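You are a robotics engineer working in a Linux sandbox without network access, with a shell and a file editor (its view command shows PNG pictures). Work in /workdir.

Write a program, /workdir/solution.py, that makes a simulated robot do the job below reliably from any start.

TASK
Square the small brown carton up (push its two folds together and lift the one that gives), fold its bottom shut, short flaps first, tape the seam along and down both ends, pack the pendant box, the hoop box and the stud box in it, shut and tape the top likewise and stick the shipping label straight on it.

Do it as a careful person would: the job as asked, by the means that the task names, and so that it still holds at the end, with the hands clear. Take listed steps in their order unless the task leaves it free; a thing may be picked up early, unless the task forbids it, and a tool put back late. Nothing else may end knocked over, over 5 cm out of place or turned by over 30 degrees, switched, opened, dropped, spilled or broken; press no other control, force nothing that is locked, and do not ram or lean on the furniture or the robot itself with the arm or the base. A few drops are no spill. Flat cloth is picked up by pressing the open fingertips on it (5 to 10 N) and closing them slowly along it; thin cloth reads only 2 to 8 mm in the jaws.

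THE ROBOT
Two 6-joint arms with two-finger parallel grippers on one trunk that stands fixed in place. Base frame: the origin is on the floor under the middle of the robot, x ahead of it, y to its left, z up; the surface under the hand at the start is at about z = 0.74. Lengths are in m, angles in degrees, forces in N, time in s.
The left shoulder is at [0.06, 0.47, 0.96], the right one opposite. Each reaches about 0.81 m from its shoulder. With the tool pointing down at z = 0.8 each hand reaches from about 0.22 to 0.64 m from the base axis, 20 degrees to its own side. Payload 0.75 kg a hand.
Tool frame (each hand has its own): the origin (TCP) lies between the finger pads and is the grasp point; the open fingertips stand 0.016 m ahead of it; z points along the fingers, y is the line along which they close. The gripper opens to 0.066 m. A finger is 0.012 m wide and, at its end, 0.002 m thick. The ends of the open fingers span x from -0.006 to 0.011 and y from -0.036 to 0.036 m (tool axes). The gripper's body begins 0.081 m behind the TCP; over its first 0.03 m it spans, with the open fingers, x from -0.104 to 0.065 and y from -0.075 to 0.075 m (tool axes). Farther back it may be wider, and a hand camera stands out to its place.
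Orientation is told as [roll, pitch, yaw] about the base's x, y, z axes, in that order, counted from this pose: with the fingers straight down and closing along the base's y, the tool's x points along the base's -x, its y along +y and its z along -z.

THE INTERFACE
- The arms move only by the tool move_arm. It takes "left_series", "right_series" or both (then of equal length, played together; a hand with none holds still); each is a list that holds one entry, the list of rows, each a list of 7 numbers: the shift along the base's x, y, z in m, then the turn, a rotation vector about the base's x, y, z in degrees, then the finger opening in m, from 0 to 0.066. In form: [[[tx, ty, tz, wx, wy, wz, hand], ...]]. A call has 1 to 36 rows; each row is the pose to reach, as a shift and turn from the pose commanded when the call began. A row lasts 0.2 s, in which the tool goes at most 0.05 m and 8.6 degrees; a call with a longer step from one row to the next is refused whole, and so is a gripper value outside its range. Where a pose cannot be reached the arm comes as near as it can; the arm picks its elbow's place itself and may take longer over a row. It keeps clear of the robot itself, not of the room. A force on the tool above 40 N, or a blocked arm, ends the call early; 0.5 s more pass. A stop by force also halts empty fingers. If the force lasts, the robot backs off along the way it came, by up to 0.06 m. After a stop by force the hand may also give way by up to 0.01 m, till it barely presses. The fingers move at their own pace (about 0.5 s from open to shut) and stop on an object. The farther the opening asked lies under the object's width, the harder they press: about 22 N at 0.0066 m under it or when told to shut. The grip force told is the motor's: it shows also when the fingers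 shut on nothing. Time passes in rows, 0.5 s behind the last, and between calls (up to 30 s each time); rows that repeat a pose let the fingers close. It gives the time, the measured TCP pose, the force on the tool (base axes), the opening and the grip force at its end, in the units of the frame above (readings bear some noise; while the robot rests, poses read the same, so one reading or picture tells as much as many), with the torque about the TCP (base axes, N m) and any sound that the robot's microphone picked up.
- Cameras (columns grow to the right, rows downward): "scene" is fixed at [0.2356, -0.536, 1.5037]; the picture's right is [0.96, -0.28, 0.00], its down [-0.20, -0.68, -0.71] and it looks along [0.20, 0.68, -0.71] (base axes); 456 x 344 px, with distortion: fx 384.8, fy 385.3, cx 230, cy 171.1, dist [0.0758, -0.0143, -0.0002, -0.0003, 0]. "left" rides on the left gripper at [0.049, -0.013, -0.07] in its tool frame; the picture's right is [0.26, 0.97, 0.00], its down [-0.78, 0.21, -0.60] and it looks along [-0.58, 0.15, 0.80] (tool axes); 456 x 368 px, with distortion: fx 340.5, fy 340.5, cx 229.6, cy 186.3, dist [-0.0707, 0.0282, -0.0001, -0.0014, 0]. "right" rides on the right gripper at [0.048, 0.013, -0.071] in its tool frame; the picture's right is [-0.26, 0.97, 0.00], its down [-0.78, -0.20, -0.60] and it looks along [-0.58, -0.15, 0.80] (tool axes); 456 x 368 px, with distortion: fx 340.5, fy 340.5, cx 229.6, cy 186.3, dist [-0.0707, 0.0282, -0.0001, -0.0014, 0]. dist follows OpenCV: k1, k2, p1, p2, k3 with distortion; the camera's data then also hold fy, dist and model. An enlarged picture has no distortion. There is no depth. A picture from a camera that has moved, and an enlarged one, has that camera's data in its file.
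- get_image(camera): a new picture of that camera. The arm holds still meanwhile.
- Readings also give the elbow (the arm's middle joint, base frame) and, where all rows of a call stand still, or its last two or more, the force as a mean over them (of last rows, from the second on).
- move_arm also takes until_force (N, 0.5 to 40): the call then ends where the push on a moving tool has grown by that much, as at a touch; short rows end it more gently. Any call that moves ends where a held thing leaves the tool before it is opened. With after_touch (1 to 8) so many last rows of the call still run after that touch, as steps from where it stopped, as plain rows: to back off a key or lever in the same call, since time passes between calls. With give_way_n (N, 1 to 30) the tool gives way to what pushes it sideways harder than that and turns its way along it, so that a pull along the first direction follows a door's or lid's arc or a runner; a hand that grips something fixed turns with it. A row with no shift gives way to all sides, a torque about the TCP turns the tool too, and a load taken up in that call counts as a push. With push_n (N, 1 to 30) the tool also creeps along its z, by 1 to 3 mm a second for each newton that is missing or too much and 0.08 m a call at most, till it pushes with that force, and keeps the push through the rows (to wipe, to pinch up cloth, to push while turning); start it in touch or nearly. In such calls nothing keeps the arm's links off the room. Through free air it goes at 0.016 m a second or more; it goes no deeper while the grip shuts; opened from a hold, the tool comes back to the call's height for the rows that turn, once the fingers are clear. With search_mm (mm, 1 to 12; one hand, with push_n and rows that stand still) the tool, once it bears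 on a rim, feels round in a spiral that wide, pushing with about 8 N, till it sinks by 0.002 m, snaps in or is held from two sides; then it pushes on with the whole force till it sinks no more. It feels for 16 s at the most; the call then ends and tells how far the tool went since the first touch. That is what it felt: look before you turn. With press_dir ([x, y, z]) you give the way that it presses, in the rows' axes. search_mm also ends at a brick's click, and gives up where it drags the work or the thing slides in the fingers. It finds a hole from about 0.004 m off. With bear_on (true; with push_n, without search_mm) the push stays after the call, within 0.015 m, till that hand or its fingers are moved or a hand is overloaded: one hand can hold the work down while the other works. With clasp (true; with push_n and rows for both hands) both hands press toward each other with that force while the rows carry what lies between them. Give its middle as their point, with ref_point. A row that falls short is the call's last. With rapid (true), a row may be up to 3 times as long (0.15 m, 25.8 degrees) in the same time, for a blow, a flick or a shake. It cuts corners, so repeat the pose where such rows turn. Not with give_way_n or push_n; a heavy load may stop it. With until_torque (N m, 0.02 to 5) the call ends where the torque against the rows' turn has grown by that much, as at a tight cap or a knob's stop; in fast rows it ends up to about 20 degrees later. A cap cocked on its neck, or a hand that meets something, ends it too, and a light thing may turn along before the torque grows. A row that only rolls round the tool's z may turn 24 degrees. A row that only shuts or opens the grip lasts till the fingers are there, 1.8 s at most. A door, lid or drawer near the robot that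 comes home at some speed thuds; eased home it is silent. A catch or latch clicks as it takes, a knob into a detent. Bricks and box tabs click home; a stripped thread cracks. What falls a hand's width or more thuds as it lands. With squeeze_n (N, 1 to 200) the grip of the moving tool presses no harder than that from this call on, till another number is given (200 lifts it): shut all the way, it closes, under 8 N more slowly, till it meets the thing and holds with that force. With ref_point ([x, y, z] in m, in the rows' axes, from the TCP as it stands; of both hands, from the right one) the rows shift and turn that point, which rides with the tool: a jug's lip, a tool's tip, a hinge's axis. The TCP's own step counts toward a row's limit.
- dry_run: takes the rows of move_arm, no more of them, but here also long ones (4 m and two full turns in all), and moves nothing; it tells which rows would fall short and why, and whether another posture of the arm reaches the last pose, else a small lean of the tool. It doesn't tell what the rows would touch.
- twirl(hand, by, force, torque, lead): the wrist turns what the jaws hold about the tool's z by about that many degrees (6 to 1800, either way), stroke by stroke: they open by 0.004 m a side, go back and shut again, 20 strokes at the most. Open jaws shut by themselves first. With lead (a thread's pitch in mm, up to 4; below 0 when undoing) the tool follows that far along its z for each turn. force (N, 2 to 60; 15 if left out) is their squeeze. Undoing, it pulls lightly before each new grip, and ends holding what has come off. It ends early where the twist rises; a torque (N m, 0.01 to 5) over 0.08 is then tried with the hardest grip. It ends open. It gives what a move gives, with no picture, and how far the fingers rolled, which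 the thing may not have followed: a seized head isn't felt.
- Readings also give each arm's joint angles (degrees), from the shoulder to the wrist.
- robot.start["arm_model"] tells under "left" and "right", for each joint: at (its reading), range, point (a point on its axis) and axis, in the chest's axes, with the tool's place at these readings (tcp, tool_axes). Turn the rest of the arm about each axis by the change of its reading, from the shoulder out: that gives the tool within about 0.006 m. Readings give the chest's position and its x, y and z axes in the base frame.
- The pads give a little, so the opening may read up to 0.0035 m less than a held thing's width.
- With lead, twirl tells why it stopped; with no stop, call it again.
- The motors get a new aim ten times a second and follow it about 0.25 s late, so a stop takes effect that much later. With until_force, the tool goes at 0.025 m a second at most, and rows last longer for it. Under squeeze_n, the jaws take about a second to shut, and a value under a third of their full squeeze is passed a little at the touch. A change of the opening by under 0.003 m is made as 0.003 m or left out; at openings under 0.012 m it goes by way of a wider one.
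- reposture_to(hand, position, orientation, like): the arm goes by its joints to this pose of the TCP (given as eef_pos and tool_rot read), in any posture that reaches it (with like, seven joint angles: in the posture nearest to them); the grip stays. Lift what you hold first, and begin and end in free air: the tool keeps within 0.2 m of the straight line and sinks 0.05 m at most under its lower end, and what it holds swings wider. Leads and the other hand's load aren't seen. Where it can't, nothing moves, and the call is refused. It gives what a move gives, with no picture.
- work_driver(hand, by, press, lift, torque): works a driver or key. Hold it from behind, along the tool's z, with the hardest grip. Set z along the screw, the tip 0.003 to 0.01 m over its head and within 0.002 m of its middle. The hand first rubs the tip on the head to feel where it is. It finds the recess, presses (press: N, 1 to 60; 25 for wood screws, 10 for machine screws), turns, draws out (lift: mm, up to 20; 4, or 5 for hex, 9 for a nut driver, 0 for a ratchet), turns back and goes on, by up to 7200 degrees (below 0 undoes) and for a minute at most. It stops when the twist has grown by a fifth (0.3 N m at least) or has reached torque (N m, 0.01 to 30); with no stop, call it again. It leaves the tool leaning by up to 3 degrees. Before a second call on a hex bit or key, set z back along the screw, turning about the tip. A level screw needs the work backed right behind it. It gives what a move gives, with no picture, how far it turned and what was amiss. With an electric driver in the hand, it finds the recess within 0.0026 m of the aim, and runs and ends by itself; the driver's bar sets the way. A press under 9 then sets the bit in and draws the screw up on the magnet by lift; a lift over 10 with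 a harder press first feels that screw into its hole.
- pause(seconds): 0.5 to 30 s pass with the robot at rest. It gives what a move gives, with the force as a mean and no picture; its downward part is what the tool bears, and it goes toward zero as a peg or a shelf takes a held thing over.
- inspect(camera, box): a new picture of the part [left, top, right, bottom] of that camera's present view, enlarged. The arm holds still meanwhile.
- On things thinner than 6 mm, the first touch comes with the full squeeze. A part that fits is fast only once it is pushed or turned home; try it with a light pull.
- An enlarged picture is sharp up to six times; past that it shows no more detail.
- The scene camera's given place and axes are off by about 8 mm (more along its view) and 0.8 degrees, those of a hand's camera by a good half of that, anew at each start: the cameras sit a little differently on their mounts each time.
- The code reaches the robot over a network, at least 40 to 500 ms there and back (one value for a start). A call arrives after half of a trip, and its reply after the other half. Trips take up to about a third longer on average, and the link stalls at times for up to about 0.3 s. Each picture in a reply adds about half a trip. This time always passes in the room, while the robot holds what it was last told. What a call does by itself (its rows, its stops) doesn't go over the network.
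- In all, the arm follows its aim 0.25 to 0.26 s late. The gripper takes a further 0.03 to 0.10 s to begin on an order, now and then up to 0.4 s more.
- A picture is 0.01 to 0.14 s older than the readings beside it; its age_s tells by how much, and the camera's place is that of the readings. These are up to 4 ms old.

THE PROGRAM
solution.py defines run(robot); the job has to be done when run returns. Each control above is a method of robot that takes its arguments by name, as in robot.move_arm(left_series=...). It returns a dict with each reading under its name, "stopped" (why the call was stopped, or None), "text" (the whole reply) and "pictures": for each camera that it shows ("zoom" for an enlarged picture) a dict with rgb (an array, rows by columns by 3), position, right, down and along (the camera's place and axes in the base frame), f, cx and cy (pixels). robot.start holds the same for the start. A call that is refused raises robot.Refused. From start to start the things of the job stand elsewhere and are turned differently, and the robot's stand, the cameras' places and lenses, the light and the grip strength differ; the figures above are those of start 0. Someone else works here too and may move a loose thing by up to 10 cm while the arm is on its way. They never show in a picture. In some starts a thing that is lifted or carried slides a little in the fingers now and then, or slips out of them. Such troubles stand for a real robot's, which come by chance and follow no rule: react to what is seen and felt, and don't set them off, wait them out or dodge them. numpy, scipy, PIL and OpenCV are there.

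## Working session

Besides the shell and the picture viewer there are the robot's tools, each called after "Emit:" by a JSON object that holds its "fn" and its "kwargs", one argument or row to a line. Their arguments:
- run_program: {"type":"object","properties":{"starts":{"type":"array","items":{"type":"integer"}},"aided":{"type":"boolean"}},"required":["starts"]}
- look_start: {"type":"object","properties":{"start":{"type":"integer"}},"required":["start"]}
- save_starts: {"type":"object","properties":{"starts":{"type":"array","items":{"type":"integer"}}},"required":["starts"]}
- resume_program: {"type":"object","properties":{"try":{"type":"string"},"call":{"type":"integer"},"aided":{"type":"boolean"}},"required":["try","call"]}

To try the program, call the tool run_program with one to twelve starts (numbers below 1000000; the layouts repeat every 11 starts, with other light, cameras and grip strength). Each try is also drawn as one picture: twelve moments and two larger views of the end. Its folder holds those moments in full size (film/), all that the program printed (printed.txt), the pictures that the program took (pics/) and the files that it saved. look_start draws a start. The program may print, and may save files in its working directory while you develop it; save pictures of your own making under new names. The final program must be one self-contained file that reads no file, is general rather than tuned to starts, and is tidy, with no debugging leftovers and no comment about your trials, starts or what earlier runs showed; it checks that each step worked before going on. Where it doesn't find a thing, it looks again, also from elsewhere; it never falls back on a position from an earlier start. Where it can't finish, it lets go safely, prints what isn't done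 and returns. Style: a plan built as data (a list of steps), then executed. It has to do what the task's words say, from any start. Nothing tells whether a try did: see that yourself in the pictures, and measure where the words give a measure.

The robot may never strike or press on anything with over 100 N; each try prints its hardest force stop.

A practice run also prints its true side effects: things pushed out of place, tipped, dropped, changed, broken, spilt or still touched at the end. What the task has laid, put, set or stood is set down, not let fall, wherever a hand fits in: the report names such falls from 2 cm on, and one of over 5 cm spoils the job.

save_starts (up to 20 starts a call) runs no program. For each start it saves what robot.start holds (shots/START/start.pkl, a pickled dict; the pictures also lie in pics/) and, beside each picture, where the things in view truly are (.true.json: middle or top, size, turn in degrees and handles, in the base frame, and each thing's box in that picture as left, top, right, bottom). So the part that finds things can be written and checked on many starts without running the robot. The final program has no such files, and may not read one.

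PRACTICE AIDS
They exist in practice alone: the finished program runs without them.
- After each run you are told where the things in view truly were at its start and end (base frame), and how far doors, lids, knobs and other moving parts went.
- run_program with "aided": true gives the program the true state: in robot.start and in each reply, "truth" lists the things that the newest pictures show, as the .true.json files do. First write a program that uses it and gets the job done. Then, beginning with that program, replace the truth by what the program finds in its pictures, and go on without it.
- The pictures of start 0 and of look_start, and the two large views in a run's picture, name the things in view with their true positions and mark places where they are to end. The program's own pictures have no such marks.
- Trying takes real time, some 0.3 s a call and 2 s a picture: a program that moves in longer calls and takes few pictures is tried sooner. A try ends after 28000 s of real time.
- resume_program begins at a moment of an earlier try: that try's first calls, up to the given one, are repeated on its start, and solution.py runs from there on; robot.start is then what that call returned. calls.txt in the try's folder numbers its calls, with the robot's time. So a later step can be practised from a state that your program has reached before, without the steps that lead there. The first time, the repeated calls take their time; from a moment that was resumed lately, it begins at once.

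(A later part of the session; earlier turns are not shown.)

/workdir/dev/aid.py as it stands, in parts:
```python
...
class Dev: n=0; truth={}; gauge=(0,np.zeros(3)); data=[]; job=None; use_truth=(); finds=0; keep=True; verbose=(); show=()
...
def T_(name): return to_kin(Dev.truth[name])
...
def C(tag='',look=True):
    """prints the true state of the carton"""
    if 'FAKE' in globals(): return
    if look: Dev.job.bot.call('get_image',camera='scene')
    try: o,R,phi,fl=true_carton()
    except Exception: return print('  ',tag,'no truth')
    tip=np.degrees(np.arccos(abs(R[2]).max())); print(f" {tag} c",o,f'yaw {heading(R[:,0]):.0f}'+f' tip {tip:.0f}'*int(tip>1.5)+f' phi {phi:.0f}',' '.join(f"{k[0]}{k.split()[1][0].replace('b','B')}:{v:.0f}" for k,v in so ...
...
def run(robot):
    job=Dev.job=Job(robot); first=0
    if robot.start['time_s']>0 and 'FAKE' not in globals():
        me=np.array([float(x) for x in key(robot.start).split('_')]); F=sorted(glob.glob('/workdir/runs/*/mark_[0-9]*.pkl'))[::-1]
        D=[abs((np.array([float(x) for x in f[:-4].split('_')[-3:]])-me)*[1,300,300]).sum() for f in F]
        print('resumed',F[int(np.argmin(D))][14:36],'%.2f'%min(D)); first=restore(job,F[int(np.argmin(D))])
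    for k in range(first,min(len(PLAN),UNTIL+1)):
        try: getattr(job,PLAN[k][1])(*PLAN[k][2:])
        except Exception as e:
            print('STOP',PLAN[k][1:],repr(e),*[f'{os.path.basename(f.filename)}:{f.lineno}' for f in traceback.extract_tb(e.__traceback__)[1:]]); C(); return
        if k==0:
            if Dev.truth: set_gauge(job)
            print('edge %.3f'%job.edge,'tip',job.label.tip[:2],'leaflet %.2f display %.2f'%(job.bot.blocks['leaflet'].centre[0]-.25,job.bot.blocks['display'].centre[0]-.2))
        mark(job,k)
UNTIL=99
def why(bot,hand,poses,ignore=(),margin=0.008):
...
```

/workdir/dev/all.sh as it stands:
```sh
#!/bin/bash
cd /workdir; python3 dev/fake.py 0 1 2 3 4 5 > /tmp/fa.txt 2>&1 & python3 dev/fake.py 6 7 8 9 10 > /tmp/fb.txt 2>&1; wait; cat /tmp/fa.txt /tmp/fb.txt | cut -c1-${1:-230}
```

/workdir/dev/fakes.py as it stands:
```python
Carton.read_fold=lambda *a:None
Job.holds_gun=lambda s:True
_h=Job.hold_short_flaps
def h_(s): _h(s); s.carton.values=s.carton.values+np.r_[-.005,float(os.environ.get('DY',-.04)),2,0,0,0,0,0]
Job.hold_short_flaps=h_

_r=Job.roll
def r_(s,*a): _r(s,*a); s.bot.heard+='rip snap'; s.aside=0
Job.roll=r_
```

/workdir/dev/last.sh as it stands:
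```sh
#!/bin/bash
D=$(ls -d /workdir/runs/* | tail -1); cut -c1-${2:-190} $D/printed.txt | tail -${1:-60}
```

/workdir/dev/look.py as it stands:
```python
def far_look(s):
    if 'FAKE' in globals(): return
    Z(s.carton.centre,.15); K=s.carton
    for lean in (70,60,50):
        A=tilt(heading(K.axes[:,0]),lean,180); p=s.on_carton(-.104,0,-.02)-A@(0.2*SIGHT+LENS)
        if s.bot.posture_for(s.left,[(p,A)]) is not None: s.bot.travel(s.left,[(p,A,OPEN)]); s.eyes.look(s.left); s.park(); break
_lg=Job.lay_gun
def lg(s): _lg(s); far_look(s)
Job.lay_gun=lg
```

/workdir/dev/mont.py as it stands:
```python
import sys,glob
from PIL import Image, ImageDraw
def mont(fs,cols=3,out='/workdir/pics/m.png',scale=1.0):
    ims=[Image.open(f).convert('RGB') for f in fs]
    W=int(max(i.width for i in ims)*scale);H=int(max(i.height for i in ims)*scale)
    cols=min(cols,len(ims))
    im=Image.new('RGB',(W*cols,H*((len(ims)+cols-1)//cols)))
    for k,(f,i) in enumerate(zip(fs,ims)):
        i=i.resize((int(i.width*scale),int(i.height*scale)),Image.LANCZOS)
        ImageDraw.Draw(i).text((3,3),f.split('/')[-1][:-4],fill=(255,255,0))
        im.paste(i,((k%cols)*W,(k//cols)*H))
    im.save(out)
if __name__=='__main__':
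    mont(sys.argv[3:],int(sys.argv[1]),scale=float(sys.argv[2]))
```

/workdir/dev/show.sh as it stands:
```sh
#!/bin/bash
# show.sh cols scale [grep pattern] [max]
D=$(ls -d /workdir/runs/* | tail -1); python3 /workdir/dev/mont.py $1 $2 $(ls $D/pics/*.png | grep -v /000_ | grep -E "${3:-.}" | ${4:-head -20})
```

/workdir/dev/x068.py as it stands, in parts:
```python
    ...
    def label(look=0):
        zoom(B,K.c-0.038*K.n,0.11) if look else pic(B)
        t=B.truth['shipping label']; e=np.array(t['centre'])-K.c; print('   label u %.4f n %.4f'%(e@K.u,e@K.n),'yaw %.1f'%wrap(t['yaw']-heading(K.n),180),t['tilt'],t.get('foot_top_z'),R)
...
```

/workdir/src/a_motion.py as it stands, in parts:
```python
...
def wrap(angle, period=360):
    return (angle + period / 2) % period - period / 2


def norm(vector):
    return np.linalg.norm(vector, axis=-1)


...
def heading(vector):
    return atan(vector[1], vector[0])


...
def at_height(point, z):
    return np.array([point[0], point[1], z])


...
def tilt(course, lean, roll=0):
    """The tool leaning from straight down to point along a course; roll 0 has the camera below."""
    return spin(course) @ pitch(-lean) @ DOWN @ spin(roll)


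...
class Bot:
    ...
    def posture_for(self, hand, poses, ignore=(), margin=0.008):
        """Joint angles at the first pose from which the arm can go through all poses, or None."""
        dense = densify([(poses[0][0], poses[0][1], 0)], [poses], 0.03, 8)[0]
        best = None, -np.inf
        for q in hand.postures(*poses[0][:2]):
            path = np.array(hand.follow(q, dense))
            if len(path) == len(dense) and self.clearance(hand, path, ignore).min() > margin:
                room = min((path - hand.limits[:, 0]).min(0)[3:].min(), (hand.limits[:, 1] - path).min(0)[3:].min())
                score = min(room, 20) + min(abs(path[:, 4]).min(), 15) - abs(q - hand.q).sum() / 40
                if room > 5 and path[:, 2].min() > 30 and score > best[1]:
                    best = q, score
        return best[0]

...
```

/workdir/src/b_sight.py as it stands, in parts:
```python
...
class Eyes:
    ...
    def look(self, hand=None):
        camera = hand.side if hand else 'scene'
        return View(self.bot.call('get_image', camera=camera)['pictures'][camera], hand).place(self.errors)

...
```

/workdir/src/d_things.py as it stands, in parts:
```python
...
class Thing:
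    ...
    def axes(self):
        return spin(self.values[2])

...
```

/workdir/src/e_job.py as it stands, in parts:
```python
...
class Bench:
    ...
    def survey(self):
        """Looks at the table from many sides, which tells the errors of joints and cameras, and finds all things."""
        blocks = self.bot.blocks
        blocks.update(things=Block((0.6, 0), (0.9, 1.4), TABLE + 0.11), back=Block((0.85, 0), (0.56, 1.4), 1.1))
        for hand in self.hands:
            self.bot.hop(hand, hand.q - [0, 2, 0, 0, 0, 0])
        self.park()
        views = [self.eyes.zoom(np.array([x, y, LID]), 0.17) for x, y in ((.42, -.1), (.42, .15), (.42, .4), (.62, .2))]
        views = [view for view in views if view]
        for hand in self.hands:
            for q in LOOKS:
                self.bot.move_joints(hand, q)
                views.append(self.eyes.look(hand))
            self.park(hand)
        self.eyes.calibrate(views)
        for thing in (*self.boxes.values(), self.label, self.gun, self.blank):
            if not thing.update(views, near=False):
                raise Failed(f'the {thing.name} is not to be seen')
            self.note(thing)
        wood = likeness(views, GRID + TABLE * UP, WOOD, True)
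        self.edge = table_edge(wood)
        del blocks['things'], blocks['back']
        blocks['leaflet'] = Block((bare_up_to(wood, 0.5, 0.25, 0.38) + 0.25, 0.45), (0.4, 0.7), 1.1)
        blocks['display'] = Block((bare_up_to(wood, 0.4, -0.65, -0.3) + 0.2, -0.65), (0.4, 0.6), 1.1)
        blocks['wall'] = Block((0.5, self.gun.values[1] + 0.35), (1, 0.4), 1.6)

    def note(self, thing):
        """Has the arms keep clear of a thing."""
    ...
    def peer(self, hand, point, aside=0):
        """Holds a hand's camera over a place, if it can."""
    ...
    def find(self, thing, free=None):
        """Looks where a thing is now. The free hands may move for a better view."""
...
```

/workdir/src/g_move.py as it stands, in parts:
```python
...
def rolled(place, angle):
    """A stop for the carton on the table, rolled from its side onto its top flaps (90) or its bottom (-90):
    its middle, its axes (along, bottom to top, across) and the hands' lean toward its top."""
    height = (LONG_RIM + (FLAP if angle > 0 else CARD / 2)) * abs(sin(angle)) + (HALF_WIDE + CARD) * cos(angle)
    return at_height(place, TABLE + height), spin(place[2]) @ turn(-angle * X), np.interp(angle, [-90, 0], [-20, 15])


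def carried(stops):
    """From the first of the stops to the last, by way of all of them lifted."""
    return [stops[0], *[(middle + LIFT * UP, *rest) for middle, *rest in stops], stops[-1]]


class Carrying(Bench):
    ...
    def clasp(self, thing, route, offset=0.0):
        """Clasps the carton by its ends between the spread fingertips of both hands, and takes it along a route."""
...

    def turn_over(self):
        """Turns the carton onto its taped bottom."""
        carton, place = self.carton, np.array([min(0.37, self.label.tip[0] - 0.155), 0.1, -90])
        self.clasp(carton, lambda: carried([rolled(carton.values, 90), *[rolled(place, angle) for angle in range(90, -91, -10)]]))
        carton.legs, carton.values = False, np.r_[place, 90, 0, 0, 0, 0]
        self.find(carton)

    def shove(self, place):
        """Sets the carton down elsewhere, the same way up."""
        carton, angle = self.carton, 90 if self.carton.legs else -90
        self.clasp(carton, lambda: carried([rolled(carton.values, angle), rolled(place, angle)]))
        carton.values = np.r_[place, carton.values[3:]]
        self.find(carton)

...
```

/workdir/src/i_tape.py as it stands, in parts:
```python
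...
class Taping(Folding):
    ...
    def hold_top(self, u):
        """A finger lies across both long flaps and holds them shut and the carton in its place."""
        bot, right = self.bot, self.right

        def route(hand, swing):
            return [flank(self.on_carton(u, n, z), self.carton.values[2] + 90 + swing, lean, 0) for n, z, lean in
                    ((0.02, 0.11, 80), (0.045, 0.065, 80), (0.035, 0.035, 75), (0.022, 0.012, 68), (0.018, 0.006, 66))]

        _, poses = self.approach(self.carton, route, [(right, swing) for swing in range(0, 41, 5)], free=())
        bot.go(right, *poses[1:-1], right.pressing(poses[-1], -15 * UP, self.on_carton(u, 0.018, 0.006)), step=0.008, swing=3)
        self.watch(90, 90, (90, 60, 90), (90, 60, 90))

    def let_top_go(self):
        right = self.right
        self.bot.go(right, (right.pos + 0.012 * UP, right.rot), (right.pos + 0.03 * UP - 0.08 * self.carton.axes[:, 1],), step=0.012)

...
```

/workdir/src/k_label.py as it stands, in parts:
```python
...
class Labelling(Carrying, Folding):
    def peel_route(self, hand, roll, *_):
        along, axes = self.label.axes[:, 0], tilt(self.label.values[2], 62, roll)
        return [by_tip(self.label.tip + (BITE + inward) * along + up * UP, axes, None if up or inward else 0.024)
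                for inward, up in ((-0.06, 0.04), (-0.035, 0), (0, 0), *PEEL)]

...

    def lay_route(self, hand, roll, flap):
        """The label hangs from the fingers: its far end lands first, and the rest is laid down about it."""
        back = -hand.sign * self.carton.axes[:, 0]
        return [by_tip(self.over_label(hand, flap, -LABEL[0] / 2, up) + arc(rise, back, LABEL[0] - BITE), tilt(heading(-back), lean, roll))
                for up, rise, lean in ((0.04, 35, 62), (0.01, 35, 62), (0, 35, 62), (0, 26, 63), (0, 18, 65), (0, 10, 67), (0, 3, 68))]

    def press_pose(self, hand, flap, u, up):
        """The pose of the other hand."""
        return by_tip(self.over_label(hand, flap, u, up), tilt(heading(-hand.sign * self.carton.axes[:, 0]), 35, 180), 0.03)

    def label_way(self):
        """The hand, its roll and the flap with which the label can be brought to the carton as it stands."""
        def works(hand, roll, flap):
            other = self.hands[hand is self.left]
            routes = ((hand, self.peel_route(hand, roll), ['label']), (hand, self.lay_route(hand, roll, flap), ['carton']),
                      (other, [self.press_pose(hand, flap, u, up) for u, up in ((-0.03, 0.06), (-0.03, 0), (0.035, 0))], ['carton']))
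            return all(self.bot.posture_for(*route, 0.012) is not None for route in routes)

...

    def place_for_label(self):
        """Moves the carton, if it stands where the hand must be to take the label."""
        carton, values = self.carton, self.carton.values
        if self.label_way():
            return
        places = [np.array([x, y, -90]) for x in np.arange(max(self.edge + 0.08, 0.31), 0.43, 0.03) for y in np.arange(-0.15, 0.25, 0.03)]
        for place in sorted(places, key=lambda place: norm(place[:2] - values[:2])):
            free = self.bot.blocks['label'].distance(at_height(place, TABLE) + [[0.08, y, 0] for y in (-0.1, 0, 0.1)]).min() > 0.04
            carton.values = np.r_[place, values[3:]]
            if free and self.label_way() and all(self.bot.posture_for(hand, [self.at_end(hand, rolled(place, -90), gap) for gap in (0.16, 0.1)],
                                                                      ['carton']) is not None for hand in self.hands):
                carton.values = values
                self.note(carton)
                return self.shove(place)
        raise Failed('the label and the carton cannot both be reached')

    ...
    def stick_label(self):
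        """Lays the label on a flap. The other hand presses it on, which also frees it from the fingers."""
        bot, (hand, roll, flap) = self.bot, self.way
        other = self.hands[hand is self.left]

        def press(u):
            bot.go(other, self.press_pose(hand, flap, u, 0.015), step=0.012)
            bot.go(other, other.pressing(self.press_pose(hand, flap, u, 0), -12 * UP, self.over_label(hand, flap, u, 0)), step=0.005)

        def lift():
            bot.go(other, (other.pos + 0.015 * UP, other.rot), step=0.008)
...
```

```bash
cd /workdir && python3 - <<'E'
s=open('/workdir/src/g_move.py').read()
a=s.index('    def turn_over'); b=s.index('    def shove')
s=s[:a]+'''    def turn_over(self):
        """Turns the carton onto its taped bottom. Its open flaps swing away from the robot, short of the label."""
        carton, (near, far) = self.carton, np.minimum(self.label.tip[0] - np.array([0.155, 0.11]), 0.37)

        def place(angle):
            return np.array([np.interp(angle, [-70, -20], [far, near]), 0.09, -94])

        self.clasp(carton, lambda: carried([rolled(carton.values, 90), *[rolled(place(angle), angle) for angle in range(90, -91, -10)]]))
        carton.legs, carton.values = False, np.r_[place(-90), 90, 0, 0, 0, 0]
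        self.find(carton)

'''+s[b:]
open('/workdir/src/g_move.py','w').write(s)
s=open('/workdir/src/i_tape.py').read()
s=s.replace("range(0, 41, 5)], free=())","range(15, 41, 5)], free=())")
open('/workdir/src/i_tape.py','w').write(s)
s=open('/workdir/src/a_motion.py').read()
s=s.replace("room = min((path - hand.limits[:, 0]).min(0)[3:].min(), (hand.limits[:, 1] - path).min(0)[3:].min())","room = min((path - hand.limits[:, 0]).min(), (hand.limits[:, 1] - path).min())")
open('/workdir/src/a_motion.py','w').write(s)
s=open('/workdir/src/e_job.py').read()
s=s.replace("+ 0.25, 0.45), (0.4, 0.7), 1.1)","+ 0.25, 0.275), (0.4, 0.35), 1.1)")
open('/workdir/src/e_job.py','w').write(s)
E
dev/all.sh
```

```text
-- 0 edge 0.245 tip [ 0.491 -0.066] leaflet 0.62 display 0.49
   end_tape {'let_top_go:105 r stand': 3}
   turn_over {'both:32 l tape gun': -3}
   start_tape {'roll:109 arms 17-7': 3}
   run_tape {'let_top_go:105 r stand': -38, 'roll:109 r stand': -38, 'approach:124 r stand': -21}
   end_tape {'let_top_go:105 r stand': -53}
   calls 542 rows 1739 pics 117 24s
-- 1 edge 0.200 tip [ 0.492 -0.114] leaflet 0.62 display 0.44
   end_tape {'let_top_go:105 r stand': 3}
   turn_over {'both:32 l tape gun': -4}
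   start_tape {'roll:109 arms 17-7': 3}
   run_tape {'let_top_go:105 r stand': -38, 'roll:109 r stand': -38, 'approach:124 r stand': -21}
   end_tape {'let_top_go:105 r stand': -53, 'park:27 r display': -1}
   calls 535 rows 1701 pics 117 27s
-- 2 edge 0.290 tip [ 0.574 -0.08 ] leaflet 0.62 display 0.53
   stand_up {'both:32 l tape gun': 0}
   turn_over {'both:32 l tape gun': -5}
   start_tape {'roll:109 arms 17-7': 3}
   run_tape {'let_top_go:105 r stand': -33, 'roll:109 r stand': -33, 'approach:124 r stand': -6}
   end_tape {'let_top_go:105 r stand': -39}
   calls 555 rows 1762 pics 119 27s
-- 3 edge 0.230 tip [ 0.564 -0.036] leaflet 0.62 display 0.47
   end_tape {'let_top_go:105 r stand': 3}
   start_tape {'roll:109 arms 17-7': 3}
   run_tape {'let_top_go:105 r stand': -38, 'roll:109 r stand': -38, 'approach:124 r stand': -21}
   end_tape {'let_top_go:105 r stand': -53}
   calls 583 rows 1812 pics 126 29s
-- 4 edge 0.200 tip [0.55  0.062] leaflet 0.62 display 0.44
   end_tape {'let_top_go:105 r stand': 3}
   start_tape {'roll:109 arms 17-7': 3}
   run_tape {'let_top_go:105 r stand': -38, 'roll:109 r stand': -38, 'approach:124 r stand': -21}
   end_tape {'let_top_go:105 r stand': -53, 'park:27 r display': -1}
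   calls 592 rows 1813 pics 129 25s
-- 5 edge 0.180 tip [ 0.468 -0.05 ] leaflet 0.62 display 0.44
   end_tape {'let_top_go:105 r stand': 3}
   turn_over {'both:32 l tape gun': -4}
   ! jump right [ 19.   0. 142.  18.  16. -29.] [ 26.   3. 139.  -0.  16.   1.]
   start_tape {'roll:109 arms 17-7': 3}
   run_tape {'let_top_go:105 r stand': -38, 'roll:109 r stand': -38, 'approach:124 r stand': -21}
   end_tape {'let_top_go:105 r stand': -53, 'park:27 r display': -2}
   calls 545 rows 1751 pics 120 26s
-- 6 edge 0.265 tip [ 0.579 -0.072] leaflet 0.62 display 0.51
   end_tape {'let_top_go:105 r stand': 3}
   turn_over {'both:32 l tape gun': -5}
   start_tape {'roll:109 arms 17-7': 3}
   run_tape {'let_top_go:105 r stand': -38, 'roll:109 r stand': -38, 'approach:124 r stand': -21}
   end_tape {'let_top_go:105 r stand': -53}
STOP ('place_for_label',) Failed('the label and the carton cannot both be reached') k_label.py:55
   calls 489 rows 1584 pics 116 26s
-- 7 edge 0.200 tip [ 0.518 -0.05 ] leaflet 0.62 display 0.44
   end_tape {'let_top_go:105 r stand': 3}
   turn_over {'both:32 l tape gun': -5}
   start_tape {'roll:109 arms 17-7': 3}
   run_tape {'let_top_go:105 r stand': -38, 'roll:109 r stand': -38, 'approach:124 r stand': -21}
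   end_tape {'let_top_go:105 r stand': -53, 'park:27 r display': -1}
   calls 582 rows 1784 pics 123 29s
-- 8 edge 0.200 tip [0.536 0.04 ] leaflet 0.62 display 0.44
   end_tape {'let_top_go:105 r stand': 3}
   start_tape {'roll:109 arms 17-7': 3}
   run_tape {'let_top_go:105 r stand': -38, 'roll:109 r stand': -38, 'approach:124 r stand': -21}
   end_tape {'let_top_go:105 r stand': -53, 'park:27 r display': -2}
   calls 578 rows 1805 pics 124 25s
-- 9 edge 0.225 tip [0.613 0.084] leaflet 0.62 display 0.47
   end_tape {'let_top_go:105 r stand': 3}
   start_tape {'roll:109 arms 17-7': 3}
   run_tape {'let_top_go:105 r stand': -38, 'roll:109 r stand': -38, 'approach:124 r stand': -21}
   end_tape {'let_top_go:105 r stand': -53}
   stick_label {'approach:124 l leaflet': 1}
   calls 561 rows 1772 pics 119 25s
-- 10 edge 0.200 tip [ 0.527 -0.006] leaflet 0.62 display 0.44
   end_tape {'let_top_go:105 r stand': 3}
   start_tape {'roll:109 arms 17-7': 3}
   run_tape {'let_top_go:105 r stand': -38, 'roll:109 r stand': -38, 'approach:124 r stand': -21}
   end_tape {'let_top_go:105 r stand': -53, 'park:27 r display': -1}
   calls 571 rows 1803 pics 123 29s
```

```bash
cd /workdir && python3 - <<'E'
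s=open('/workdir/src/i_tape.py').read()
s=s.replace('''        right = self.right
        self.bot.go(right, (right.pos + 0.012 * UP, right.rot), (right.pos + 0.03 * UP - 0.08 * self.carton.axes[:, 1],), step=0.012)''',
'''        right, axes = self.right, self.right.rot
        self.bot.go(right, (right.pos + 0.012 * UP, axes),
                    (right.pos + 0.055 * UP - 0.06 * self.carton.axes[:, 1], tilt(heading(axes[:, 2]), 56, 180)), step=0.012, swing=3)''')
open('/workdir/src/i_tape.py','w').write(s)
s=open('/workdir/src/k_label.py').read()
s=s.replace("def peel_route(self, hand, roll, *_):","def peel_route(self, hand, roll, swing, _):")
s=s.replace("tilt(self.label.values[2], 62, roll)","tilt(self.label.values[2] + swing, 62, roll)")
s=s.replace("def lay_route(self, hand, roll, flap):","def lay_route(self, hand, roll, swing, flap):")
s=s.replace("tilt(heading(-back), lean, roll))","tilt(heading(-back) + swing, lean, roll))")
a=s.index('        def works('); b=s.index('    def place_for_label')
s=s[:a]+'''        def works(hand, roll, swing, flap):
            other, way = self.hands[hand is self.left], (hand, roll, swing, flap)
            routes = ((hand, self.peel_route(*way), ['label']), (hand, self.lay_route(*way), ['carton']),
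                      (other, [self.press_pose(hand, flap, u, up) for u, up in ((-0.03, 0.06), (-0.03, 0), (0.035, 0))], ['carton']))
            return all(self.bot.posture_for(*route, 0.012) is not None for route in routes)

        self.note(self.carton)
        ways = [(hand, roll, swing, flap) for swing in (0, 12, -12) for hand in (self.right, self.left) for roll in (90, -90) for flap in (-1, 1)]
        return next((way for way in ways if works(*way)), None)

'''+s[b:]
s=s.replace("bot, (hand, roll, flap) = self.bot, self.way","bot, (hand, _, _, flap) = self.bot, self.way")
open('/workdir/src/k_label.py','w').write(s)
E
cat >> dev/fakes.py <<'E'
_tl=Job.take_label
def tl(s): _tl(s); print('   label',round(s.label.values[2]),s.way[0].side,s.way[1:],'carton',s.carton.values[:3])
Job.take_label=tl
E
dev/all.sh
```

```text
-- 0 edge 0.245 tip [ 0.491 -0.066] leaflet 0.62 display 0.49
   turn_over {'both:32 l tape gun': -3}
   start_tape {'roll:110 arms 17-7': 3}
   run_tape {'let_top_go:105 r stand': -13, 'roll:110 r stand': 0}
   end_tape {'let_top_go:105 r stand': -22}
   label 5 right (-90, 0, -1) carton [   0.395    0.105 -102.   ]
   calls 543 rows 1739 pics 117 25s
-- 1 edge 0.200 tip [ 0.492 -0.114] leaflet 0.62 display 0.44
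   turn_over {'both:32 l tape gun': -4}
   start_tape {'roll:110 arms 17-7': 3}
   run_tape {'let_top_go:105 r stand': -13, 'roll:110 r stand': 0}
   end_tape {'let_top_go:105 r stand': -22}
   label 13 right (90, 0, -1) carton [   0.395    0.105 -102.   ]
   calls 536 rows 1701 pics 117 29s
-- 2 edge 0.290 tip [ 0.574 -0.08 ] leaflet 0.62 display 0.53
   stand_up {'both:32 l tape gun': 0}
   turn_over {'both:32 l tape gun': -5}
   start_tape {'roll:110 arms 17-7': 3}
   run_tape {'let_top_go:105 r stand': -7, 'roll:110 r stand': 0}
   end_tape {'let_top_go:105 r stand': -15}
   label -1 right (-90, 0, -1) carton [   0.41     0.105 -102.   ]
   calls 555 rows 1762 pics 119 28s
-- 3 edge 0.230 tip [ 0.564 -0.036] leaflet 0.62 display 0.47
   start_tape {'roll:110 arms 17-7': 3}
   run_tape {'let_top_go:105 r stand': -13, 'roll:110 r stand': 0}
   end_tape {'let_top_go:105 r stand': -22}
   label -6 right (-90, 12, -1) carton [  0.4    0.12 -90.  ]
   calls 584 rows 1809 pics 124 28s
-- 4 edge 0.200 tip [0.55  0.062] leaflet 0.62 display 0.44
   start_tape {'roll:110 arms 17-7': 3}
   run_tape {'let_top_go:105 r stand': -13, 'roll:110 r stand': 0}
   end_tape {'let_top_go:105 r stand': -22}
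   label -11 left (90, -12, -1) carton [  0.34  -0.06 -90.  ]
   calls 592 rows 1814 pics 128 26s
-- 5 edge 0.180 tip [ 0.468 -0.05 ] leaflet 0.62 display 0.44
   turn_over {'both:32 l tape gun': -4}
   ! jump right [ 19.   0. 142.  18.  16. -29.] [ 26.   3. 139.  -0.  16.   1.]
   start_tape {'roll:110 arms 17-7': 3}
   run_tape {'let_top_go:105 r stand': -13, 'roll:110 r stand': 0}
   end_tape {'let_top_go:105 r stand': -22}
   label 0 right (-90, 0, -1) carton [   0.395    0.105 -102.   ]
   calls 546 rows 1751 pics 120 27s
-- 6 edge 0.265 tip [ 0.579 -0.072] leaflet 0.62 display 0.51
   turn_over {'both:32 l tape gun': -5}
   start_tape {'roll:110 arms 17-7': 3}
   run_tape {'let_top_go:105 r stand': -13, 'roll:110 r stand': 0}
   end_tape {'let_top_go:105 r stand': -22}
   label -16 right (-90, 12, -1) carton [  0.405   0.12  -90.   ]
   calls 567 rows 1757 pics 124 29s
-- 7 edge 0.200 tip [ 0.518 -0.05 ] leaflet 0.62 display 0.44
   turn_over {'both:32 l tape gun': -5}
   start_tape {'roll:110 arms 17-7': 3}
   run_tape {'let_top_go:105 r stand': -13, 'roll:110 r stand': 0}
   end_tape {'let_top_go:105 r stand': -22}
   label 0 right (-90, 12, -1) carton [   0.395    0.105 -102.   ]
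   calls 561 rows 1754 pics 116 29s
-- 8 edge 0.200 tip [0.536 0.04 ] leaflet 0.62 display 0.44
   start_tape {'roll:110 arms 17-7': 3}
   run_tape {'let_top_go:105 r stand': -13, 'roll:110 r stand': 0}
   end_tape {'let_top_go:105 r stand': -22}
   label 4 right (-90, 12, -1) carton [  0.4    0.18 -90.  ]
   calls 583 rows 1795 pics 123 26s
-- 9 edge 0.225 tip [0.613 0.084] leaflet 0.62 display 0.47
   start_tape {'roll:110 arms 17-7': 3}
   run_tape {'let_top_go:105 r stand': -13, 'roll:110 r stand': 0}
   end_tape {'let_top_go:105 r stand': -22}
   label 0 left (90, 0, -1) carton [  0.31   0.09 -90.  ]
   stick_label {'approach:124 l leaflet': 1}
   calls 562 rows 1772 pics 119 26s
-- 10 edge 0.200 tip [ 0.527 -0.006] leaflet 0.62 display 0.44
   start_tape {'roll:110 arms 17-7': 3}
   run_tape {'let_top_go:105 r stand': -13, 'roll:110 r stand': 0}
   end_tape {'let_top_go:105 r stand': -22}
   label -16 left (90, -12, -1) carton [  0.34  -0.12 -90.  ]
   calls 571 rows 1802 pics 122 31s
```

```bash
cd /workdir && sed -i 's/right.pos + 0.055 \* UP - 0.06/right.pos + 0.06 * UP - 0.06/' src/i_tape.py && sed -i "s/first=restore(job,F\[int(np.argmin(D))\])/first=restore(job,F[int(np.argmin(D))]); first=FIRST or first/; s/^UNTIL=99/UNTIL=99; FIRST=None/" dev/aid.py && cat >> dev/aid.py <<'E'
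def B_(tag=''):
    """prints the boxes in the carton's axes"""
    if 'FAKE' in globals(): return
    J=Dev.job; K=J.carton
    print('  ',tag,*[f"| {n[:4]} {np.round(1000*((t['centre']-at_height(K.centre,TABLE))@K.axes)).astype(int)} y{wrap(t['yaw']-K.values[2]-90,180):.0f} t{t['tilt']} a{Dev.n-t['n']}" for n in J.boxes for t in [T_(n)] if norm((t['centre']-K.centre)[:2])<.2])
def L_(tag=''):
    if 'FAKE' in globals(): return
    K=Dev.job.carton; t=T_('shipping label'); print('  ',tag,'label',np.round(1000*(t['centre']-K.centre-.006*UP)@K.axes).astype(int),'yaw %.1f'%wrap(t['yaw']+90-K.values[2],180),t['tilt'],t.get('foot_top_z'),'a',Dev.n-t['n'])
E
cat > dev/x.py <<'E'
FIRST=18; UNTIL=22; Dev.verbose=('clasp',)
_pk=Job.pack
def pk(s,*a):
    _pk(s,*a)
    if 'FAKE' not in globals(): s.peer(s.right,s.carton.middle); s.eyes.look(s.right); B_(a[0]); C()
Job.pack=pk
E
```

```text
(no output)
```

Emit:
{"fn": "resume_program", "kwargs": {
  "try": "084_start16",
  "call": 452,
  "aided": true
}}

```text
start 16: the program ran to its end; ended at 822 s after 157 calls; force stops 0; side effects: none; picture: runs/085_start16/film.png
truly, at the start (base frame, m): pendant box middle [0.284, -0.09, 0.757], turned -120.0 degrees; small brown carton inside top [0.28, 0.275, 0.818], turned -90.0 degrees; hoop box middle [0.411, -0.108, 0.757], turned -144.0 degrees; stud box middle [0.503, 0.13, 0.757], turned 129.0 degrees; shipping label middle [0.513, -0.05, 0.815], turned -90.0 degrees; small brown carton left top flap middle [0.4, 0.3, 0.748], turned to 0.0 degrees (shut 90.0, open 0.0); small brown carton front top flap middle [0.404, 0.275, 0.742], turned to 0.0 degrees (shut 90.0, open 0.0); small brown carton left wall middle [0.32, 0.3, 0.748], turned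 to 2.0 degrees (shut 90.0, open 0.0); small brown carton left bottom flap middle [0.24, 0.3, 0.748], turned to 0.0 degrees (shut 90.0, open 0.0); small brown carton back top flap middle [0.404, 0.125, 0.751], turned to 0.0 degrees (shut 90.0, open 0.0); red tape gun middle [0.354, 0.504, 0.769], turned 10.0 degrees; small brown carton back wall middle [0.32, 0.125, 0.751], turned to 178.0 degrees (shut 90.0, open 0.0); small brown carton right top flap middle [0.4, 0.1, 0.744], turned to -0.0 degrees (shut 90.0, open 0.0); small brown carton right wall middle [0.32, 0.1, 0.744], turned to 2.0 degrees (shut 90.0, open 0.0); small brown carton back bottom flap middle [0.236, 0.125, 0.751], turned to 0.0 degrees (shut 90.0, open 0.0); leaflet middle [0.689, 0.28, 0.873], turned -90.0 degrees
truly, at the end (base frame, m): small brown carton middle [0.418, -0.015, 0.787], turned -90.0 degrees; pendant box middle [0.362, -0.085, 0.764], turned -176.0 degrees; small brown carton inside top [0.341, -0.015, 0.748], turned -90.0 degrees; hoop box middle [0.36, 0.056, 0.764], turned -178.0 degrees; stud box middle [0.361, -0.015, 0.764], turned 1.0 degrees; shipping label middle [0.513, -0.05, 0.815], turned -90.0 degrees; small brown carton back top flap middle [0.265, -0.016, 0.871], turned to 0.8 degrees (shut 90.0, open 0.0); small brown carton right top flap middle [0.341, -0.117, 0.867], turned to -0.0 degrees (shut 90.0, open 0.0); small brown carton front top flap middle [0.418, -0.015, 0.871], turned to -0.3 degrees (shut 90.0, open 0.0); small brown carton back wall middle [0.264, -0.016, 0.787], turned to 90.2 degrees (shut 90.0, open 0.0); small brown carton left top flap middle [0.341, 0.086, 0.867], turned to 0.0 degrees (shut 90.0, open 0.0); small brown carton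 right wall middle [0.341, -0.117, 0.787], turned to 89.8 degrees (shut 90.0, open 0.0); small brown carton right bottom flap middle [0.341, -0.079, 0.745], turned to 89.7 degrees (shut 90.0, open 0.0); small brown carton back bottom flap middle [0.302, -0.016, 0.742], turned to 90.0 degrees (shut 90.0, open 0.0); small brown carton left wall middle [0.341, 0.086, 0.787], turned to 89.8 degrees (shut 90.0, open 0.0); small brown carton front bottom flap middle [0.38, -0.015, 0.742], turned to 90.0 degrees (shut 90.0, open 0.0)
truly, parts that move: small brown carton left top flap turns from 90 (shut) to 0 (open) degrees: 0 at the start, 0 to 0 on the way, 0 at the end; small brown carton front top flap turns from 90 (shut) to 0 (open) degrees: 0 at the start, -1.4 to 1.8 on the way, -0.3 at the end; small brown carton left wall turns from 90 (shut) to 0 (open) degrees: 2 at the start, 2 to 89.8 on the way, 89.8 at the end; small brown carton left bottom flap turns from 90 (shut) to 0 (open) degrees: 0 at the start, 0 to 89.8 on the way, 89.7 at the end; small brown carton back top flap turns from 90 (shut) to 0 (open) degrees: 0 at the start, 0 to 0.8 on the way, 0.8 at the end; small brown carton back wall turns from 90 (shut) to 0 (open) degrees: 178 at the start, 90.2 to 178 on the way, 90.2 at the end; small brown carton right top flap turns from 90 (shut) to 0 (open) degrees: -0 at the start, -0 to -0 on the way, -0 at the end; small brown carton right wall turns from 90 (shut) to 0 (open) degrees: 2 at the start, 2 to 89.8 on the way, 89.8 at the end
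both:32 l [0.357 0.244 0.792] lag [ 1 -1 -1] F [-4  1  4] w 0.0657 r [ 0.33  -0.072  0.794] lag [1 0 1] F [-2 -3  5] w 0.0660 | c [0.342 0.086 0.787] yaw -95 phi 90 bB:90 fB:90 lB:90
 487 both:32 l [0.355 0.227 0.792] lag [ 0  0 -1] F [-3  1  2] w 0.0657 r [ 0.33  -0.053  0.793] lag [0 1 0] F [-4 -4  5] w 0.0660 | c [0.342 0.086 0.787] yaw -95 phi 90 bB:90 fB:90 lB:90
 489 both:32 l [0.357 0.206 0.79 ] lag [ 6 12 -3] F [-3 13  2] w 0.0657 r [ 0.339 -0.034  0.784] lag [  5 -12  -9] F [ -7 -16   4] w 0.0660 | c [0.342 0.087 0.787] yaw -95 phi 90 bB:90 fB:90 lB:90
 491 both:32 l [0.35  0.1   0.812] lag [-2  0  1] F [-5 12  5] w 0.0657 r [ 0.357 -0.14   0.815] lag [4 1 4] F [ 4 -5 -7] w 0.0660 | c [ 0.335 -0.02   0.787] yaw -90 phi 90 bB:90 fB:90 lB:90
 493 both:32 l [0.351 0.099 0.794] lag [-2 -1  1] F [-4 12  5] w 0.0657 r [ 0.359 -0.14   0.796] lag [6 0 3] F [-6 -9  5] w 0.0660 | c [ 0.334 -0.02   0.787] yaw -91 phi 90 bB:90 fB:90 lB:90
 495 both:32 l [0.343 0.112 0.798] lag [-10 -11   5] F [ 4 -3 -6] w 0.0657 r [ 0.351 -0.152  0.798] lag [-2 10  5] F [ 4  2 -6] w 0.0660 | c [ 0.335 -0.02   0.787] yaw -91 phi 90 bB:90 fB:90 lB:90
 497 both:32 l [0.353 0.148 0.824] lag [ 0 -1  0] F [ 3 -3 -7] w 0.0657 r [ 0.352 -0.19   0.824] lag [-1 -1  1] F [ 4  3 -7] w 0.0660 | c [ 0.335 -0.02   0.787] yaw -91 phi 90 bB:90 fB:90 lB:90
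  f36 carton slr q0.64 [ 0.336 -0.02 ] [-90, 91, 2, 0, 1, 0] err [1, 1, 0, 1, 2, 0, 0, 1] 1s
== 19 ('place_for_packing',) done: call 502 t 670
  f37 carton sr q0.68 [ 0.336 -0.019] [-90, 91, 2, -1, 1, 0] err [1, 1, 0, 1, 0, -1, 0, 1] 1s
  f38 pendan sr q0.81 [ 0.289 -0.595] [90] err [4, 2, -1] 0s
   pendant box | pend [76 21 24] y4 t0 a0
  c [ 0.336 -0.025  0.787] yaw -91 phi 90 bB:90 fB:90 lB:90 rB:90
== 20 ('pack', 'pendant box', 1) done: call 542 t 726
  f39 carton sr q0.57 [ 0.337 -0.025] [-90, 91, 1, 0, 2, 1] err [1, 0, 0, 1, 1, 0, 1, 2] 1s
  f40 hoop b sr q0.71 [ 0.29  -0.488] [89] err [3, 1, -1] 0s
   hoop box | pend [62 21 24] y4 t0 a0 | hoop [-79  20  24] y2 t0 a0
  c [ 0.337 -0.018  0.787] yaw -91 phi 90 bB:90 fB:90 lB:90 rB:90
== 21 ('pack', 'hoop box', -1) done: call 579 t 780
  f41 carton sr q0.61 [ 0.339 -0.017] [-90, 91, 1, 0, 2, 1] err [1, 0, 0, 1, 1, 0, 1, 1] 1s
  f42 stud b sr q0.80 [ 0.291 -0.379] [91] err [2, 1, 0] 0s
   stud box | pend [70 19 24] y4 t0 a0 | hoop [-71  18  24] y2 t0 a0 | stud [ 0 19 24] y1 t0 a0
  c [ 0.337 -0.018  0.787] yaw -91 phi 90 bB:90 fB:90 rB:90
== 22 ('pack', 'stud box', 0) done: call 609 t 822
```

```bash
cd /workdir; dev/last.sh 70 200 | head -45; dev/show.sh 3 1 right "tail -6"
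```

```text
resumed 084_start16/mark_15_61 0.06
  f33 carton s q0.51 [0.395 0.103] [-101, 93, 90, 90, 90, 65] err [1, 5, 0, 3, 0, 0, 0, -25] 0s
 461 both:32 l [0.425 0.259 0.865] lag [-1  0  0] F [2 1 3] w 0.0657 r [ 0.363 -0.054  0.866] lag [-1 -1  0] F [-3 -5  4] w 0.0660 | c [0.394 0.098 0.861] yaw -101 phi 90 bB:90 fB:90 rB:90
 463 both:32 l [0.421 0.242 0.865] lag [-1  0 -1] F [ 7  0 -7] w 0.0657 r [ 0.368 -0.036  0.864] lag [ 0  0 -2] F [-4 -5  3] w 0.0660 | c [0.394 0.098 0.861] yaw -101 phi 90 bB:90 fB:90 rB:90
 465 both:32 l [0.428 0.228 0.867] lag [12 18  1] F [ 8 13 -5] w 0.0657 r [ 0.38  -0.012  0.866] lag [ 6 -9  0] F [-10 -20   8] w 0.0660 | c [0.405 0.107 0.861] yaw -102 phi 90 bB:90 fB:90 rB:90
 468 both:32 l [0.359 0.206 0.812] lag [-2 -6  0] F [ 6  8 -5] w 0.0657 r [ 0.347 -0.033  0.806] lag [ 3 -2 -6] F [ 6 -3 -8] w 0.0660 | c [0.343 0.087 0.787] yaw -95 phi 90 bB:90 fB:90 lB:90 rB:90
 470 both:32 l [0.36  0.206 0.793] lag [-1 -6  0] F [-4  9  5] w 0.0657 r [ 0.347 -0.033  0.789] lag [ 3 -2 -4] F [ -4 -13   5] w 0.0660 | c [0.343 0.087 0.787] yaw -95 phi 90 bB:90 fB:90 lB:90 rB:90
 472 both:32 l [0.354 0.218 0.794] lag [ -9 -15   1] F [ 4 -2 -7] w 0.0657 r [ 0.336 -0.045  0.793] lag [-7  8  0] F [ 4  5 -8] w 0.0660 | c [0.342 0.086 0.787] yaw -95 phi 90 bB:90 fB:90 lB:90 rB:90
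 474 both:32 l [0.364 0.26  0.822] lag [ 0  1 -1] F [ 3 -1 -7] w 0.0657 r [ 0.342 -0.078  0.824] lag [1 0 1] F [ 3  5 -7] w 0.0660 | c [0.342 0.086 0.787] yaw -95 phi 90 bB:90 fB:90 lB:90 rB:90
  f34 carton slr q0.60 [0.344 0.088] [-95, 91, 3, -1, 1, 0] err [2, 2, 0, 1, 3, -1, 1, 1] 1s
== 18 ('turn_over',) done: call 479 t 649
  f35 carton slr q0.60 [0.342 0.086] [-95, 92, 2, 0, 1, 0] err [0, 0, 0, 1, 2, 0, 0, 0] 1s
 485 both:32 l [0.357 0.244 0.792] lag [ 1 -1 -1] F [-4  1  4] w 0.0657 r [ 0.33  -0.072  0.794] lag [1 0 1] F [-2 -3  5] w 0.0660 | c [0.342 0.086 0.787] yaw -95 phi 90 bB:90 fB:90 lB:90
 487 both:32 l [0.355 0.227 0.792] lag [ 0  0 -1] F [-3  1  2] w 0.0657 r [ 0.33  -0.053  0.793] lag [0 1 0] F [-4 -4  5] w 0.0660 | c [0.342 0.086 0.787] yaw -95 phi 90 bB:90 fB:90 lB:90
 489 both:32 l [0.357 0.206 0.79 ] lag [ 6 12 -3] F [-3 13  2] w 0.0657 r [ 0.339 -0.034  0.784] lag [  5 -12  -9] F [ -7 -16   4] w 0.0660 | c [0.342 0.087 0.787] yaw -95 phi 90 bB:90 fB:90 lB:90
 491 both:32 l [0.35  0.1   0.812] lag [-2  0  1] F [-5 12  5] w 0.0657 r [ 0.357 -0.14   0.815] lag [4 1 4] F [ 4 -5 -7] w 0.0660 | c [ 0.335 -0.02   0.787] yaw -90 phi 90 bB:90 fB:90 lB:90
 493 both:32 l [0.351 0.099 0.794] lag [-2 -1  1] F [-4 12  5] w 0.0657 r [ 0.359 -0.14   0.796] lag [6 0 3] F [-6 -9  5] w 0.0660 | c [ 0.334 -0.02   0.787] yaw -91 phi 90 bB:90 fB:90 lB:90
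 495 both:32 l [0.343 0.112 0.798] lag [-10 -11   5] F [ 4 -3 -6] w 0.0657 r [ 0.351 -0.152  0.798] lag [-2 10  5] F [ 4  2 -6] w 0.0660 | c [ 0.335 -0.02   0.787] yaw -91 phi 90 bB:90 fB:90 lB:90
 497 both:32 l [0.353 0.148 0.824] lag [ 0 -1  0] F [ 3 -3 -7] w 0.0657 r [ 0.352 -0.19   0.824] lag [-1 -1  1] F [ 4  3 -7] w 0.0660 | c [ 0.335 -0.02   0.787] yaw -91 phi 90 bB:90 fB:90 lB:90
  f36 carton slr q0.64 [ 0.336 -0.02 ] [-90, 91, 2, 0, 1, 0] err [1, 1, 0, 1, 2, 0, 0, 1] 1s
== 19 ('place_for_packing',) done: call 502 t 670
  f37 carton sr q0.68 [ 0.336 -0.019] [-90, 91, 2, -1, 1, 0] err [1, 1, 0, 1, 0, -1, 0, 1] 1s
  f38 pendan sr q0.81 [ 0.289 -0.595] [90] err [4, 2, -1] 0s
   pendant box | pend [76 21 24] y4 t0 a0
  c [ 0.336 -0.025  0.787] yaw -91 phi 90 bB:90 fB:90 lB:90 rB:90
== 20 ('pack', 'pendant box', 1) done: call 542 t 726
  f39 carton sr q0.57 [ 0.337 -0.025] [-90, 91, 1, 0, 2, 1] err [1, 0, 0, 1, 1, 0, 1, 2] 1s
  f40 hoop b sr q0.71 [ 0.29  -0.488] [89] err [3, 1, -1] 0s
   hoop box | pend [62 21 24] y4 t0 a0 | hoop [-79  20  24] y2 t0 a0
  c [ 0.337 -0.018  0.787] yaw -91 phi 90 bB:90 fB:90 lB:90 rB:90
== 21 ('pack', 'hoop box', -1) done: call 579 t 780
  f41 carton sr q0.61 [ 0.339 -0.017] [-90, 91, 1, 0, 2, 1] err [1, 0, 0, 1, 1, 0, 1, 1] 1s
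  f42 stud b sr q0.80 [ 0.291 -0.379] [91] err [2, 1, 0] 0s
   stud box | pend [70 19 24] y4 t0 a0 | hoop [-71  18  24] y2 t0 a0 | stud [ 0 19 24] y1 t0 a0
  c [ 0.337 -0.018  0.787] yaw -91 phi 90 bB:90 fB:90 rB:90
== 22 ('pack', 'stud box', 0) done: call 609 t 822
```

```bash
cd /workdir
cat > dev/x.py <<'E'
Dev.show=(); exec(open('/workdir/dev/look.py').read()); Dev.verbose=('fold_short_flaps','hold_short_flaps','fold_long_flaps')
for nm in ('take_label','stick_label'):
    def wrap_(f):
        def g(s):
            f(s)
            if 'FAKE' not in globals(): Z(s.label.centre if f.__name__=='take_label' else s.carton.centre,.14); s.eyes.look(s.way[0]); L_(); C()
        return g
    setattr(Job,nm,wrap_(getattr(Job,nm)))
E
```

```text
(no output)
```

Emit:
{"fn": "resume_program", "kwargs": {
  "try": "085_start16",
  "call": 609,
  "aided": true
}}

```text
start 16: the program ran to its end; ended at 955 s after 98 calls; force stops 0; side effects: order carton left top is still touched; order carton right top is still touched; picture: runs/086_start16/film.png
truly, at the start (base frame, m): pendant box middle [0.284, -0.09, 0.757], turned -120.0 degrees; small brown carton inside top [0.28, 0.275, 0.818], turned -90.0 degrees; hoop box middle [0.411, -0.108, 0.757], turned -144.0 degrees; stud box middle [0.503, 0.13, 0.757], turned 129.0 degrees; shipping label middle [0.513, -0.05, 0.815], turned -90.0 degrees; small brown carton left top flap middle [0.4, 0.3, 0.748], turned to 0.0 degrees (shut 90.0, open 0.0); small brown carton front top flap middle [0.404, 0.275, 0.742], turned to 0.0 degrees (shut 90.0, open 0.0); small brown carton left wall middle [0.32, 0.3, 0.748], turned to 2.0 degrees (shut 90.0, open 0.0); small brown carton left bottom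 flap middle [0.24, 0.3, 0.748], turned to 0.0 degrees (shut 90.0, open 0.0); small brown carton back top flap middle [0.404, 0.125, 0.751], turned to 0.0 degrees (shut 90.0, open 0.0); red tape gun middle [0.354, 0.504, 0.769], turned 10.0 degrees; small brown carton back wall middle [0.32, 0.125, 0.751], turned to 178.0 degrees (shut 90.0, open 0.0); small brown carton right top flap middle [0.4, 0.1, 0.744], turned to -0.0 degrees (shut 90.0, open 0.0); small brown carton right wall middle [0.32, 0.1, 0.744], turned to 2.0 degrees (shut 90.0, open 0.0); small brown carton back bottom flap middle [0.236, 0.125, 0.751], turned to 0.0 degrees (shut 90.0, open 0.0); leaflet middle [0.689, 0.28, 0.873], turned -90.0 degrees
truly, at the end (base frame, m): small brown carton middle [0.429, 0.124, 0.787], turned -103.0 degrees; pendant box middle [0.359, 0.069, 0.764], turned 170.0 degrees; hoop box middle [0.389, 0.207, 0.764], turned 168.0 degrees; stud box middle [0.373, 0.137, 0.764], turned -13.0 degrees; shipping label middle [0.513, -0.05, 0.815], turned -90.0 degrees; small brown carton front top flap middle [0.429, 0.124, 0.871], turned to -0.3 degrees (shut 90.0, open 0.0); small brown carton left top flap middle [0.369, 0.204, 0.827], turned to 93.5 degrees (shut 90.0, open 0.0); small brown carton right top flap middle [0.34, 0.08, 0.827], turned to 93.4 degrees (shut 90.0, open 0.0); small brown carton left wall middle [0.377, 0.241, 0.787], turned to 89.7 degrees (shut 90.0, open 0.0); small brown carton left bottom flap middle [0.369, 0.204, 0.745], turned to 89.7 degrees (shut 90.0, open 0.0); small brown carton right wall middle [0.331, 0.043, 0.787], turned to 89.7 degrees (shut 90.0, open 0.0); small brown carton back top flap middle [0.28, 0.159, 0.871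], turned to 1.1 degrees (shut 90.0, open 0.0); small brown carton right bottom flap middle [0.34, 0.08, 0.745], turned to 89.7 degrees (shut 90.0, open 0.0); small brown carton back bottom flap middle [0.317, 0.15, 0.742], turned to 90.0 degrees (shut 90.0, open 0.0); small brown carton back wall middle [0.279, 0.159, 0.787], turned to 90.3 degrees (shut 90.0, open 0.0); label feeder middle [0.551, -0.05, 0.777], turned -90.0 degrees
truly, parts that move: small brown carton left top flap turns from 90 (shut) to 0 (open) degrees: 0 at the start, 0 to 93.5 on the way, 93.5 at the end; small brown carton front top flap turns from 90 (shut) to 0 (open) degrees: 0 at the start, -1.4 to 1.8 on the way, -0.3 at the end; small brown carton left wall turns from 90 (shut) to 0 (open) degrees: 2 at the start, 2 to 89.8 on the way, 89.7 at the end; small brown carton left bottom flap turns from 90 (shut) to 0 (open) degrees: 0 at the start, 0 to 89.7 on the way, 89.7 at the end; small brown carton back top flap turns from 90 (shut) to 0 (open) degrees: 0 at the start, 0 to 1.1 on the way, 1.1 at the end; small brown carton back wall turns from 90 (shut) to 0 (open) degrees: 178 at the start, 90.2 to 178 on the way, 90.3 at the end; small brown carton right top flap turns from 90 (shut) to 0 (open) degrees: -0 at the start, -0 to 93.6 on the way, 93.4 at the end; small brown carton right wall turns from 90 (shut) to 0 (open) degrees: 2 at the start, 2 to 89.8 on the way, 89.7 at the end
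0, 1, 4, 0, 1, 0] 1s
  f48 carton slr q0.62 [0.357 0.155] [-104, 91, 3, 0, 3, 0] err [0, 0, 0, 1, 3, 0, 2, 0] 3s
== 23 ('place_for_folding',) done: call 659 t 890
  f49 carton slr q0.52 [0.358 0.156] [-104, 91, 2, 2, 2, 0] err [1, 1, 0, 1, 2, 2, 1, 1] 1s
 676 fold_s:43 l [0.381 0.256 0.937] lag [-1  0  1] F [2 2 3] w 0.0399 r [0.334 0.054 0.935] lag [ 0 -2 -1] F [-4 -7  3] w 0.0396 | c [0.357 0.155 0.787] yaw -103 phi 90 bB:90 lB:90 rB:90
 678 fold_s:44 l [0.377 0.216 0.847] lag [ 5 -1  6] F [4 2 0] w 0.0399 r [0.34  0.099 0.847] lag [-2  4  6] F [-1 -2 -1] w 0.0396 | c [0.352 0.14  0.787] yaw -104 phi 90 bB:90 lB:90 lt:81 rB:90 rt:86
 682 settle(3) {l [0.372 0.217 0.841] lag [ 3 -3  5] F [ 5 -2  0] w 0.0399: array([0.372, 0.217, 0.841]), r [0.341 0.095 0.84 ] lag [0 1 1] F [ 4  2 -1] w 0.0396: array([0.343, 0.095, 0.841])} | c [0.352 0.14  0.787] yaw -104 phi 90 bB:90 lB:90 lt:90 rB:90 rt:92
== 24 ('fold_short_flaps',) done: call 684 t 931
 685 hold_s:55 l [0.381 0.238 0.893] lag [3 0 2] F [-1 -2 -5] w 0.0399 | c [0.352 0.14  0.787] yaw -104 phi 90 bB:90 lB:90 lt:50 rB:90 rt:91
 687 hold_s:56 l [0.387 0.269 0.952] lag [2 1 1] F [-1  0 -5] w 0.0399 | c [0.352 0.14  0.787] yaw -104 phi 90 bB:90 lB:90 lt:50 rB:90 rt:91
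  f50 carton slr q0.55 [0.354 0.139] [-104, 90, 49, 90, 1, 0] err [1, 0, 0, 0, -1, 0, 0, 1] 1s
 696 hold_s:60 l [0.404 0.146 0.903] lag [3 2 1] F [ 1 -1  3] w 0.0657 | c [0.352 0.139 0.787] yaw -104 phi 90 bB:90 fB:90 lB:90 lt:50 rB:90 rt:89
 698 hold_s:61 l [0.4   0.129 0.847] lag [2 0 6] F [ 1  2 11] w 0.0654 | c [0.353 0.139 0.788] yaw -104 phi 90 bB:90 fB:90 lB:90 lt:91 rB:90 rt:91
 700 hold_s:62 r [0.327 0.028 0.89 ] lag [ 0  1 -1] F [ 4  7 -4] w 0.0396 | c [0.352 0.139 0.787] yaw -104 phi 90 bB:90 fB:90 lB:90 lt:93 rB:90 rt:93
 702 hold_s:63 r [ 0.315 -0.021  0.93 ] lag [1 1 1] F [ 4  6 -4] w 0.0396 | c [0.352 0.139 0.787] yaw -104 phi 90 bB:90 fB:90 lB:90 lt:93 rB:90 rt:93
  f51 carton sr q0.61 [0.353 0.138] [-104, 90, 93, 91, 1, 1] err [1, -1, 0, 0, -1, -3, 0, 1] 1s
== 25 ('hold_short_flaps',) done: call 706 t 955
   why: right 11 of 11 q [ 78.  45.  64. -82.  53. -77.] [ 90.  53.  72. -71.  68. -65.] {'stand': (-11, 7, 10)}
   why: right 11 of 11 q [ 78.  45.  64.  98. -68. 103.] [ 90.  53.  72. 109. -53. 115.] {'stand': (-11, 7, 10)}
STOP ('fold_long_flaps',) Failed('the right hand has no posture for [0.232 0.119 0.946]') h_close.py:85 <string>:191 a_motion.py:366
  c [0.352 0.139 0.787] yaw -104 phi 90 bB:90 lB:90 lt:94 rB:90 rt:93
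```

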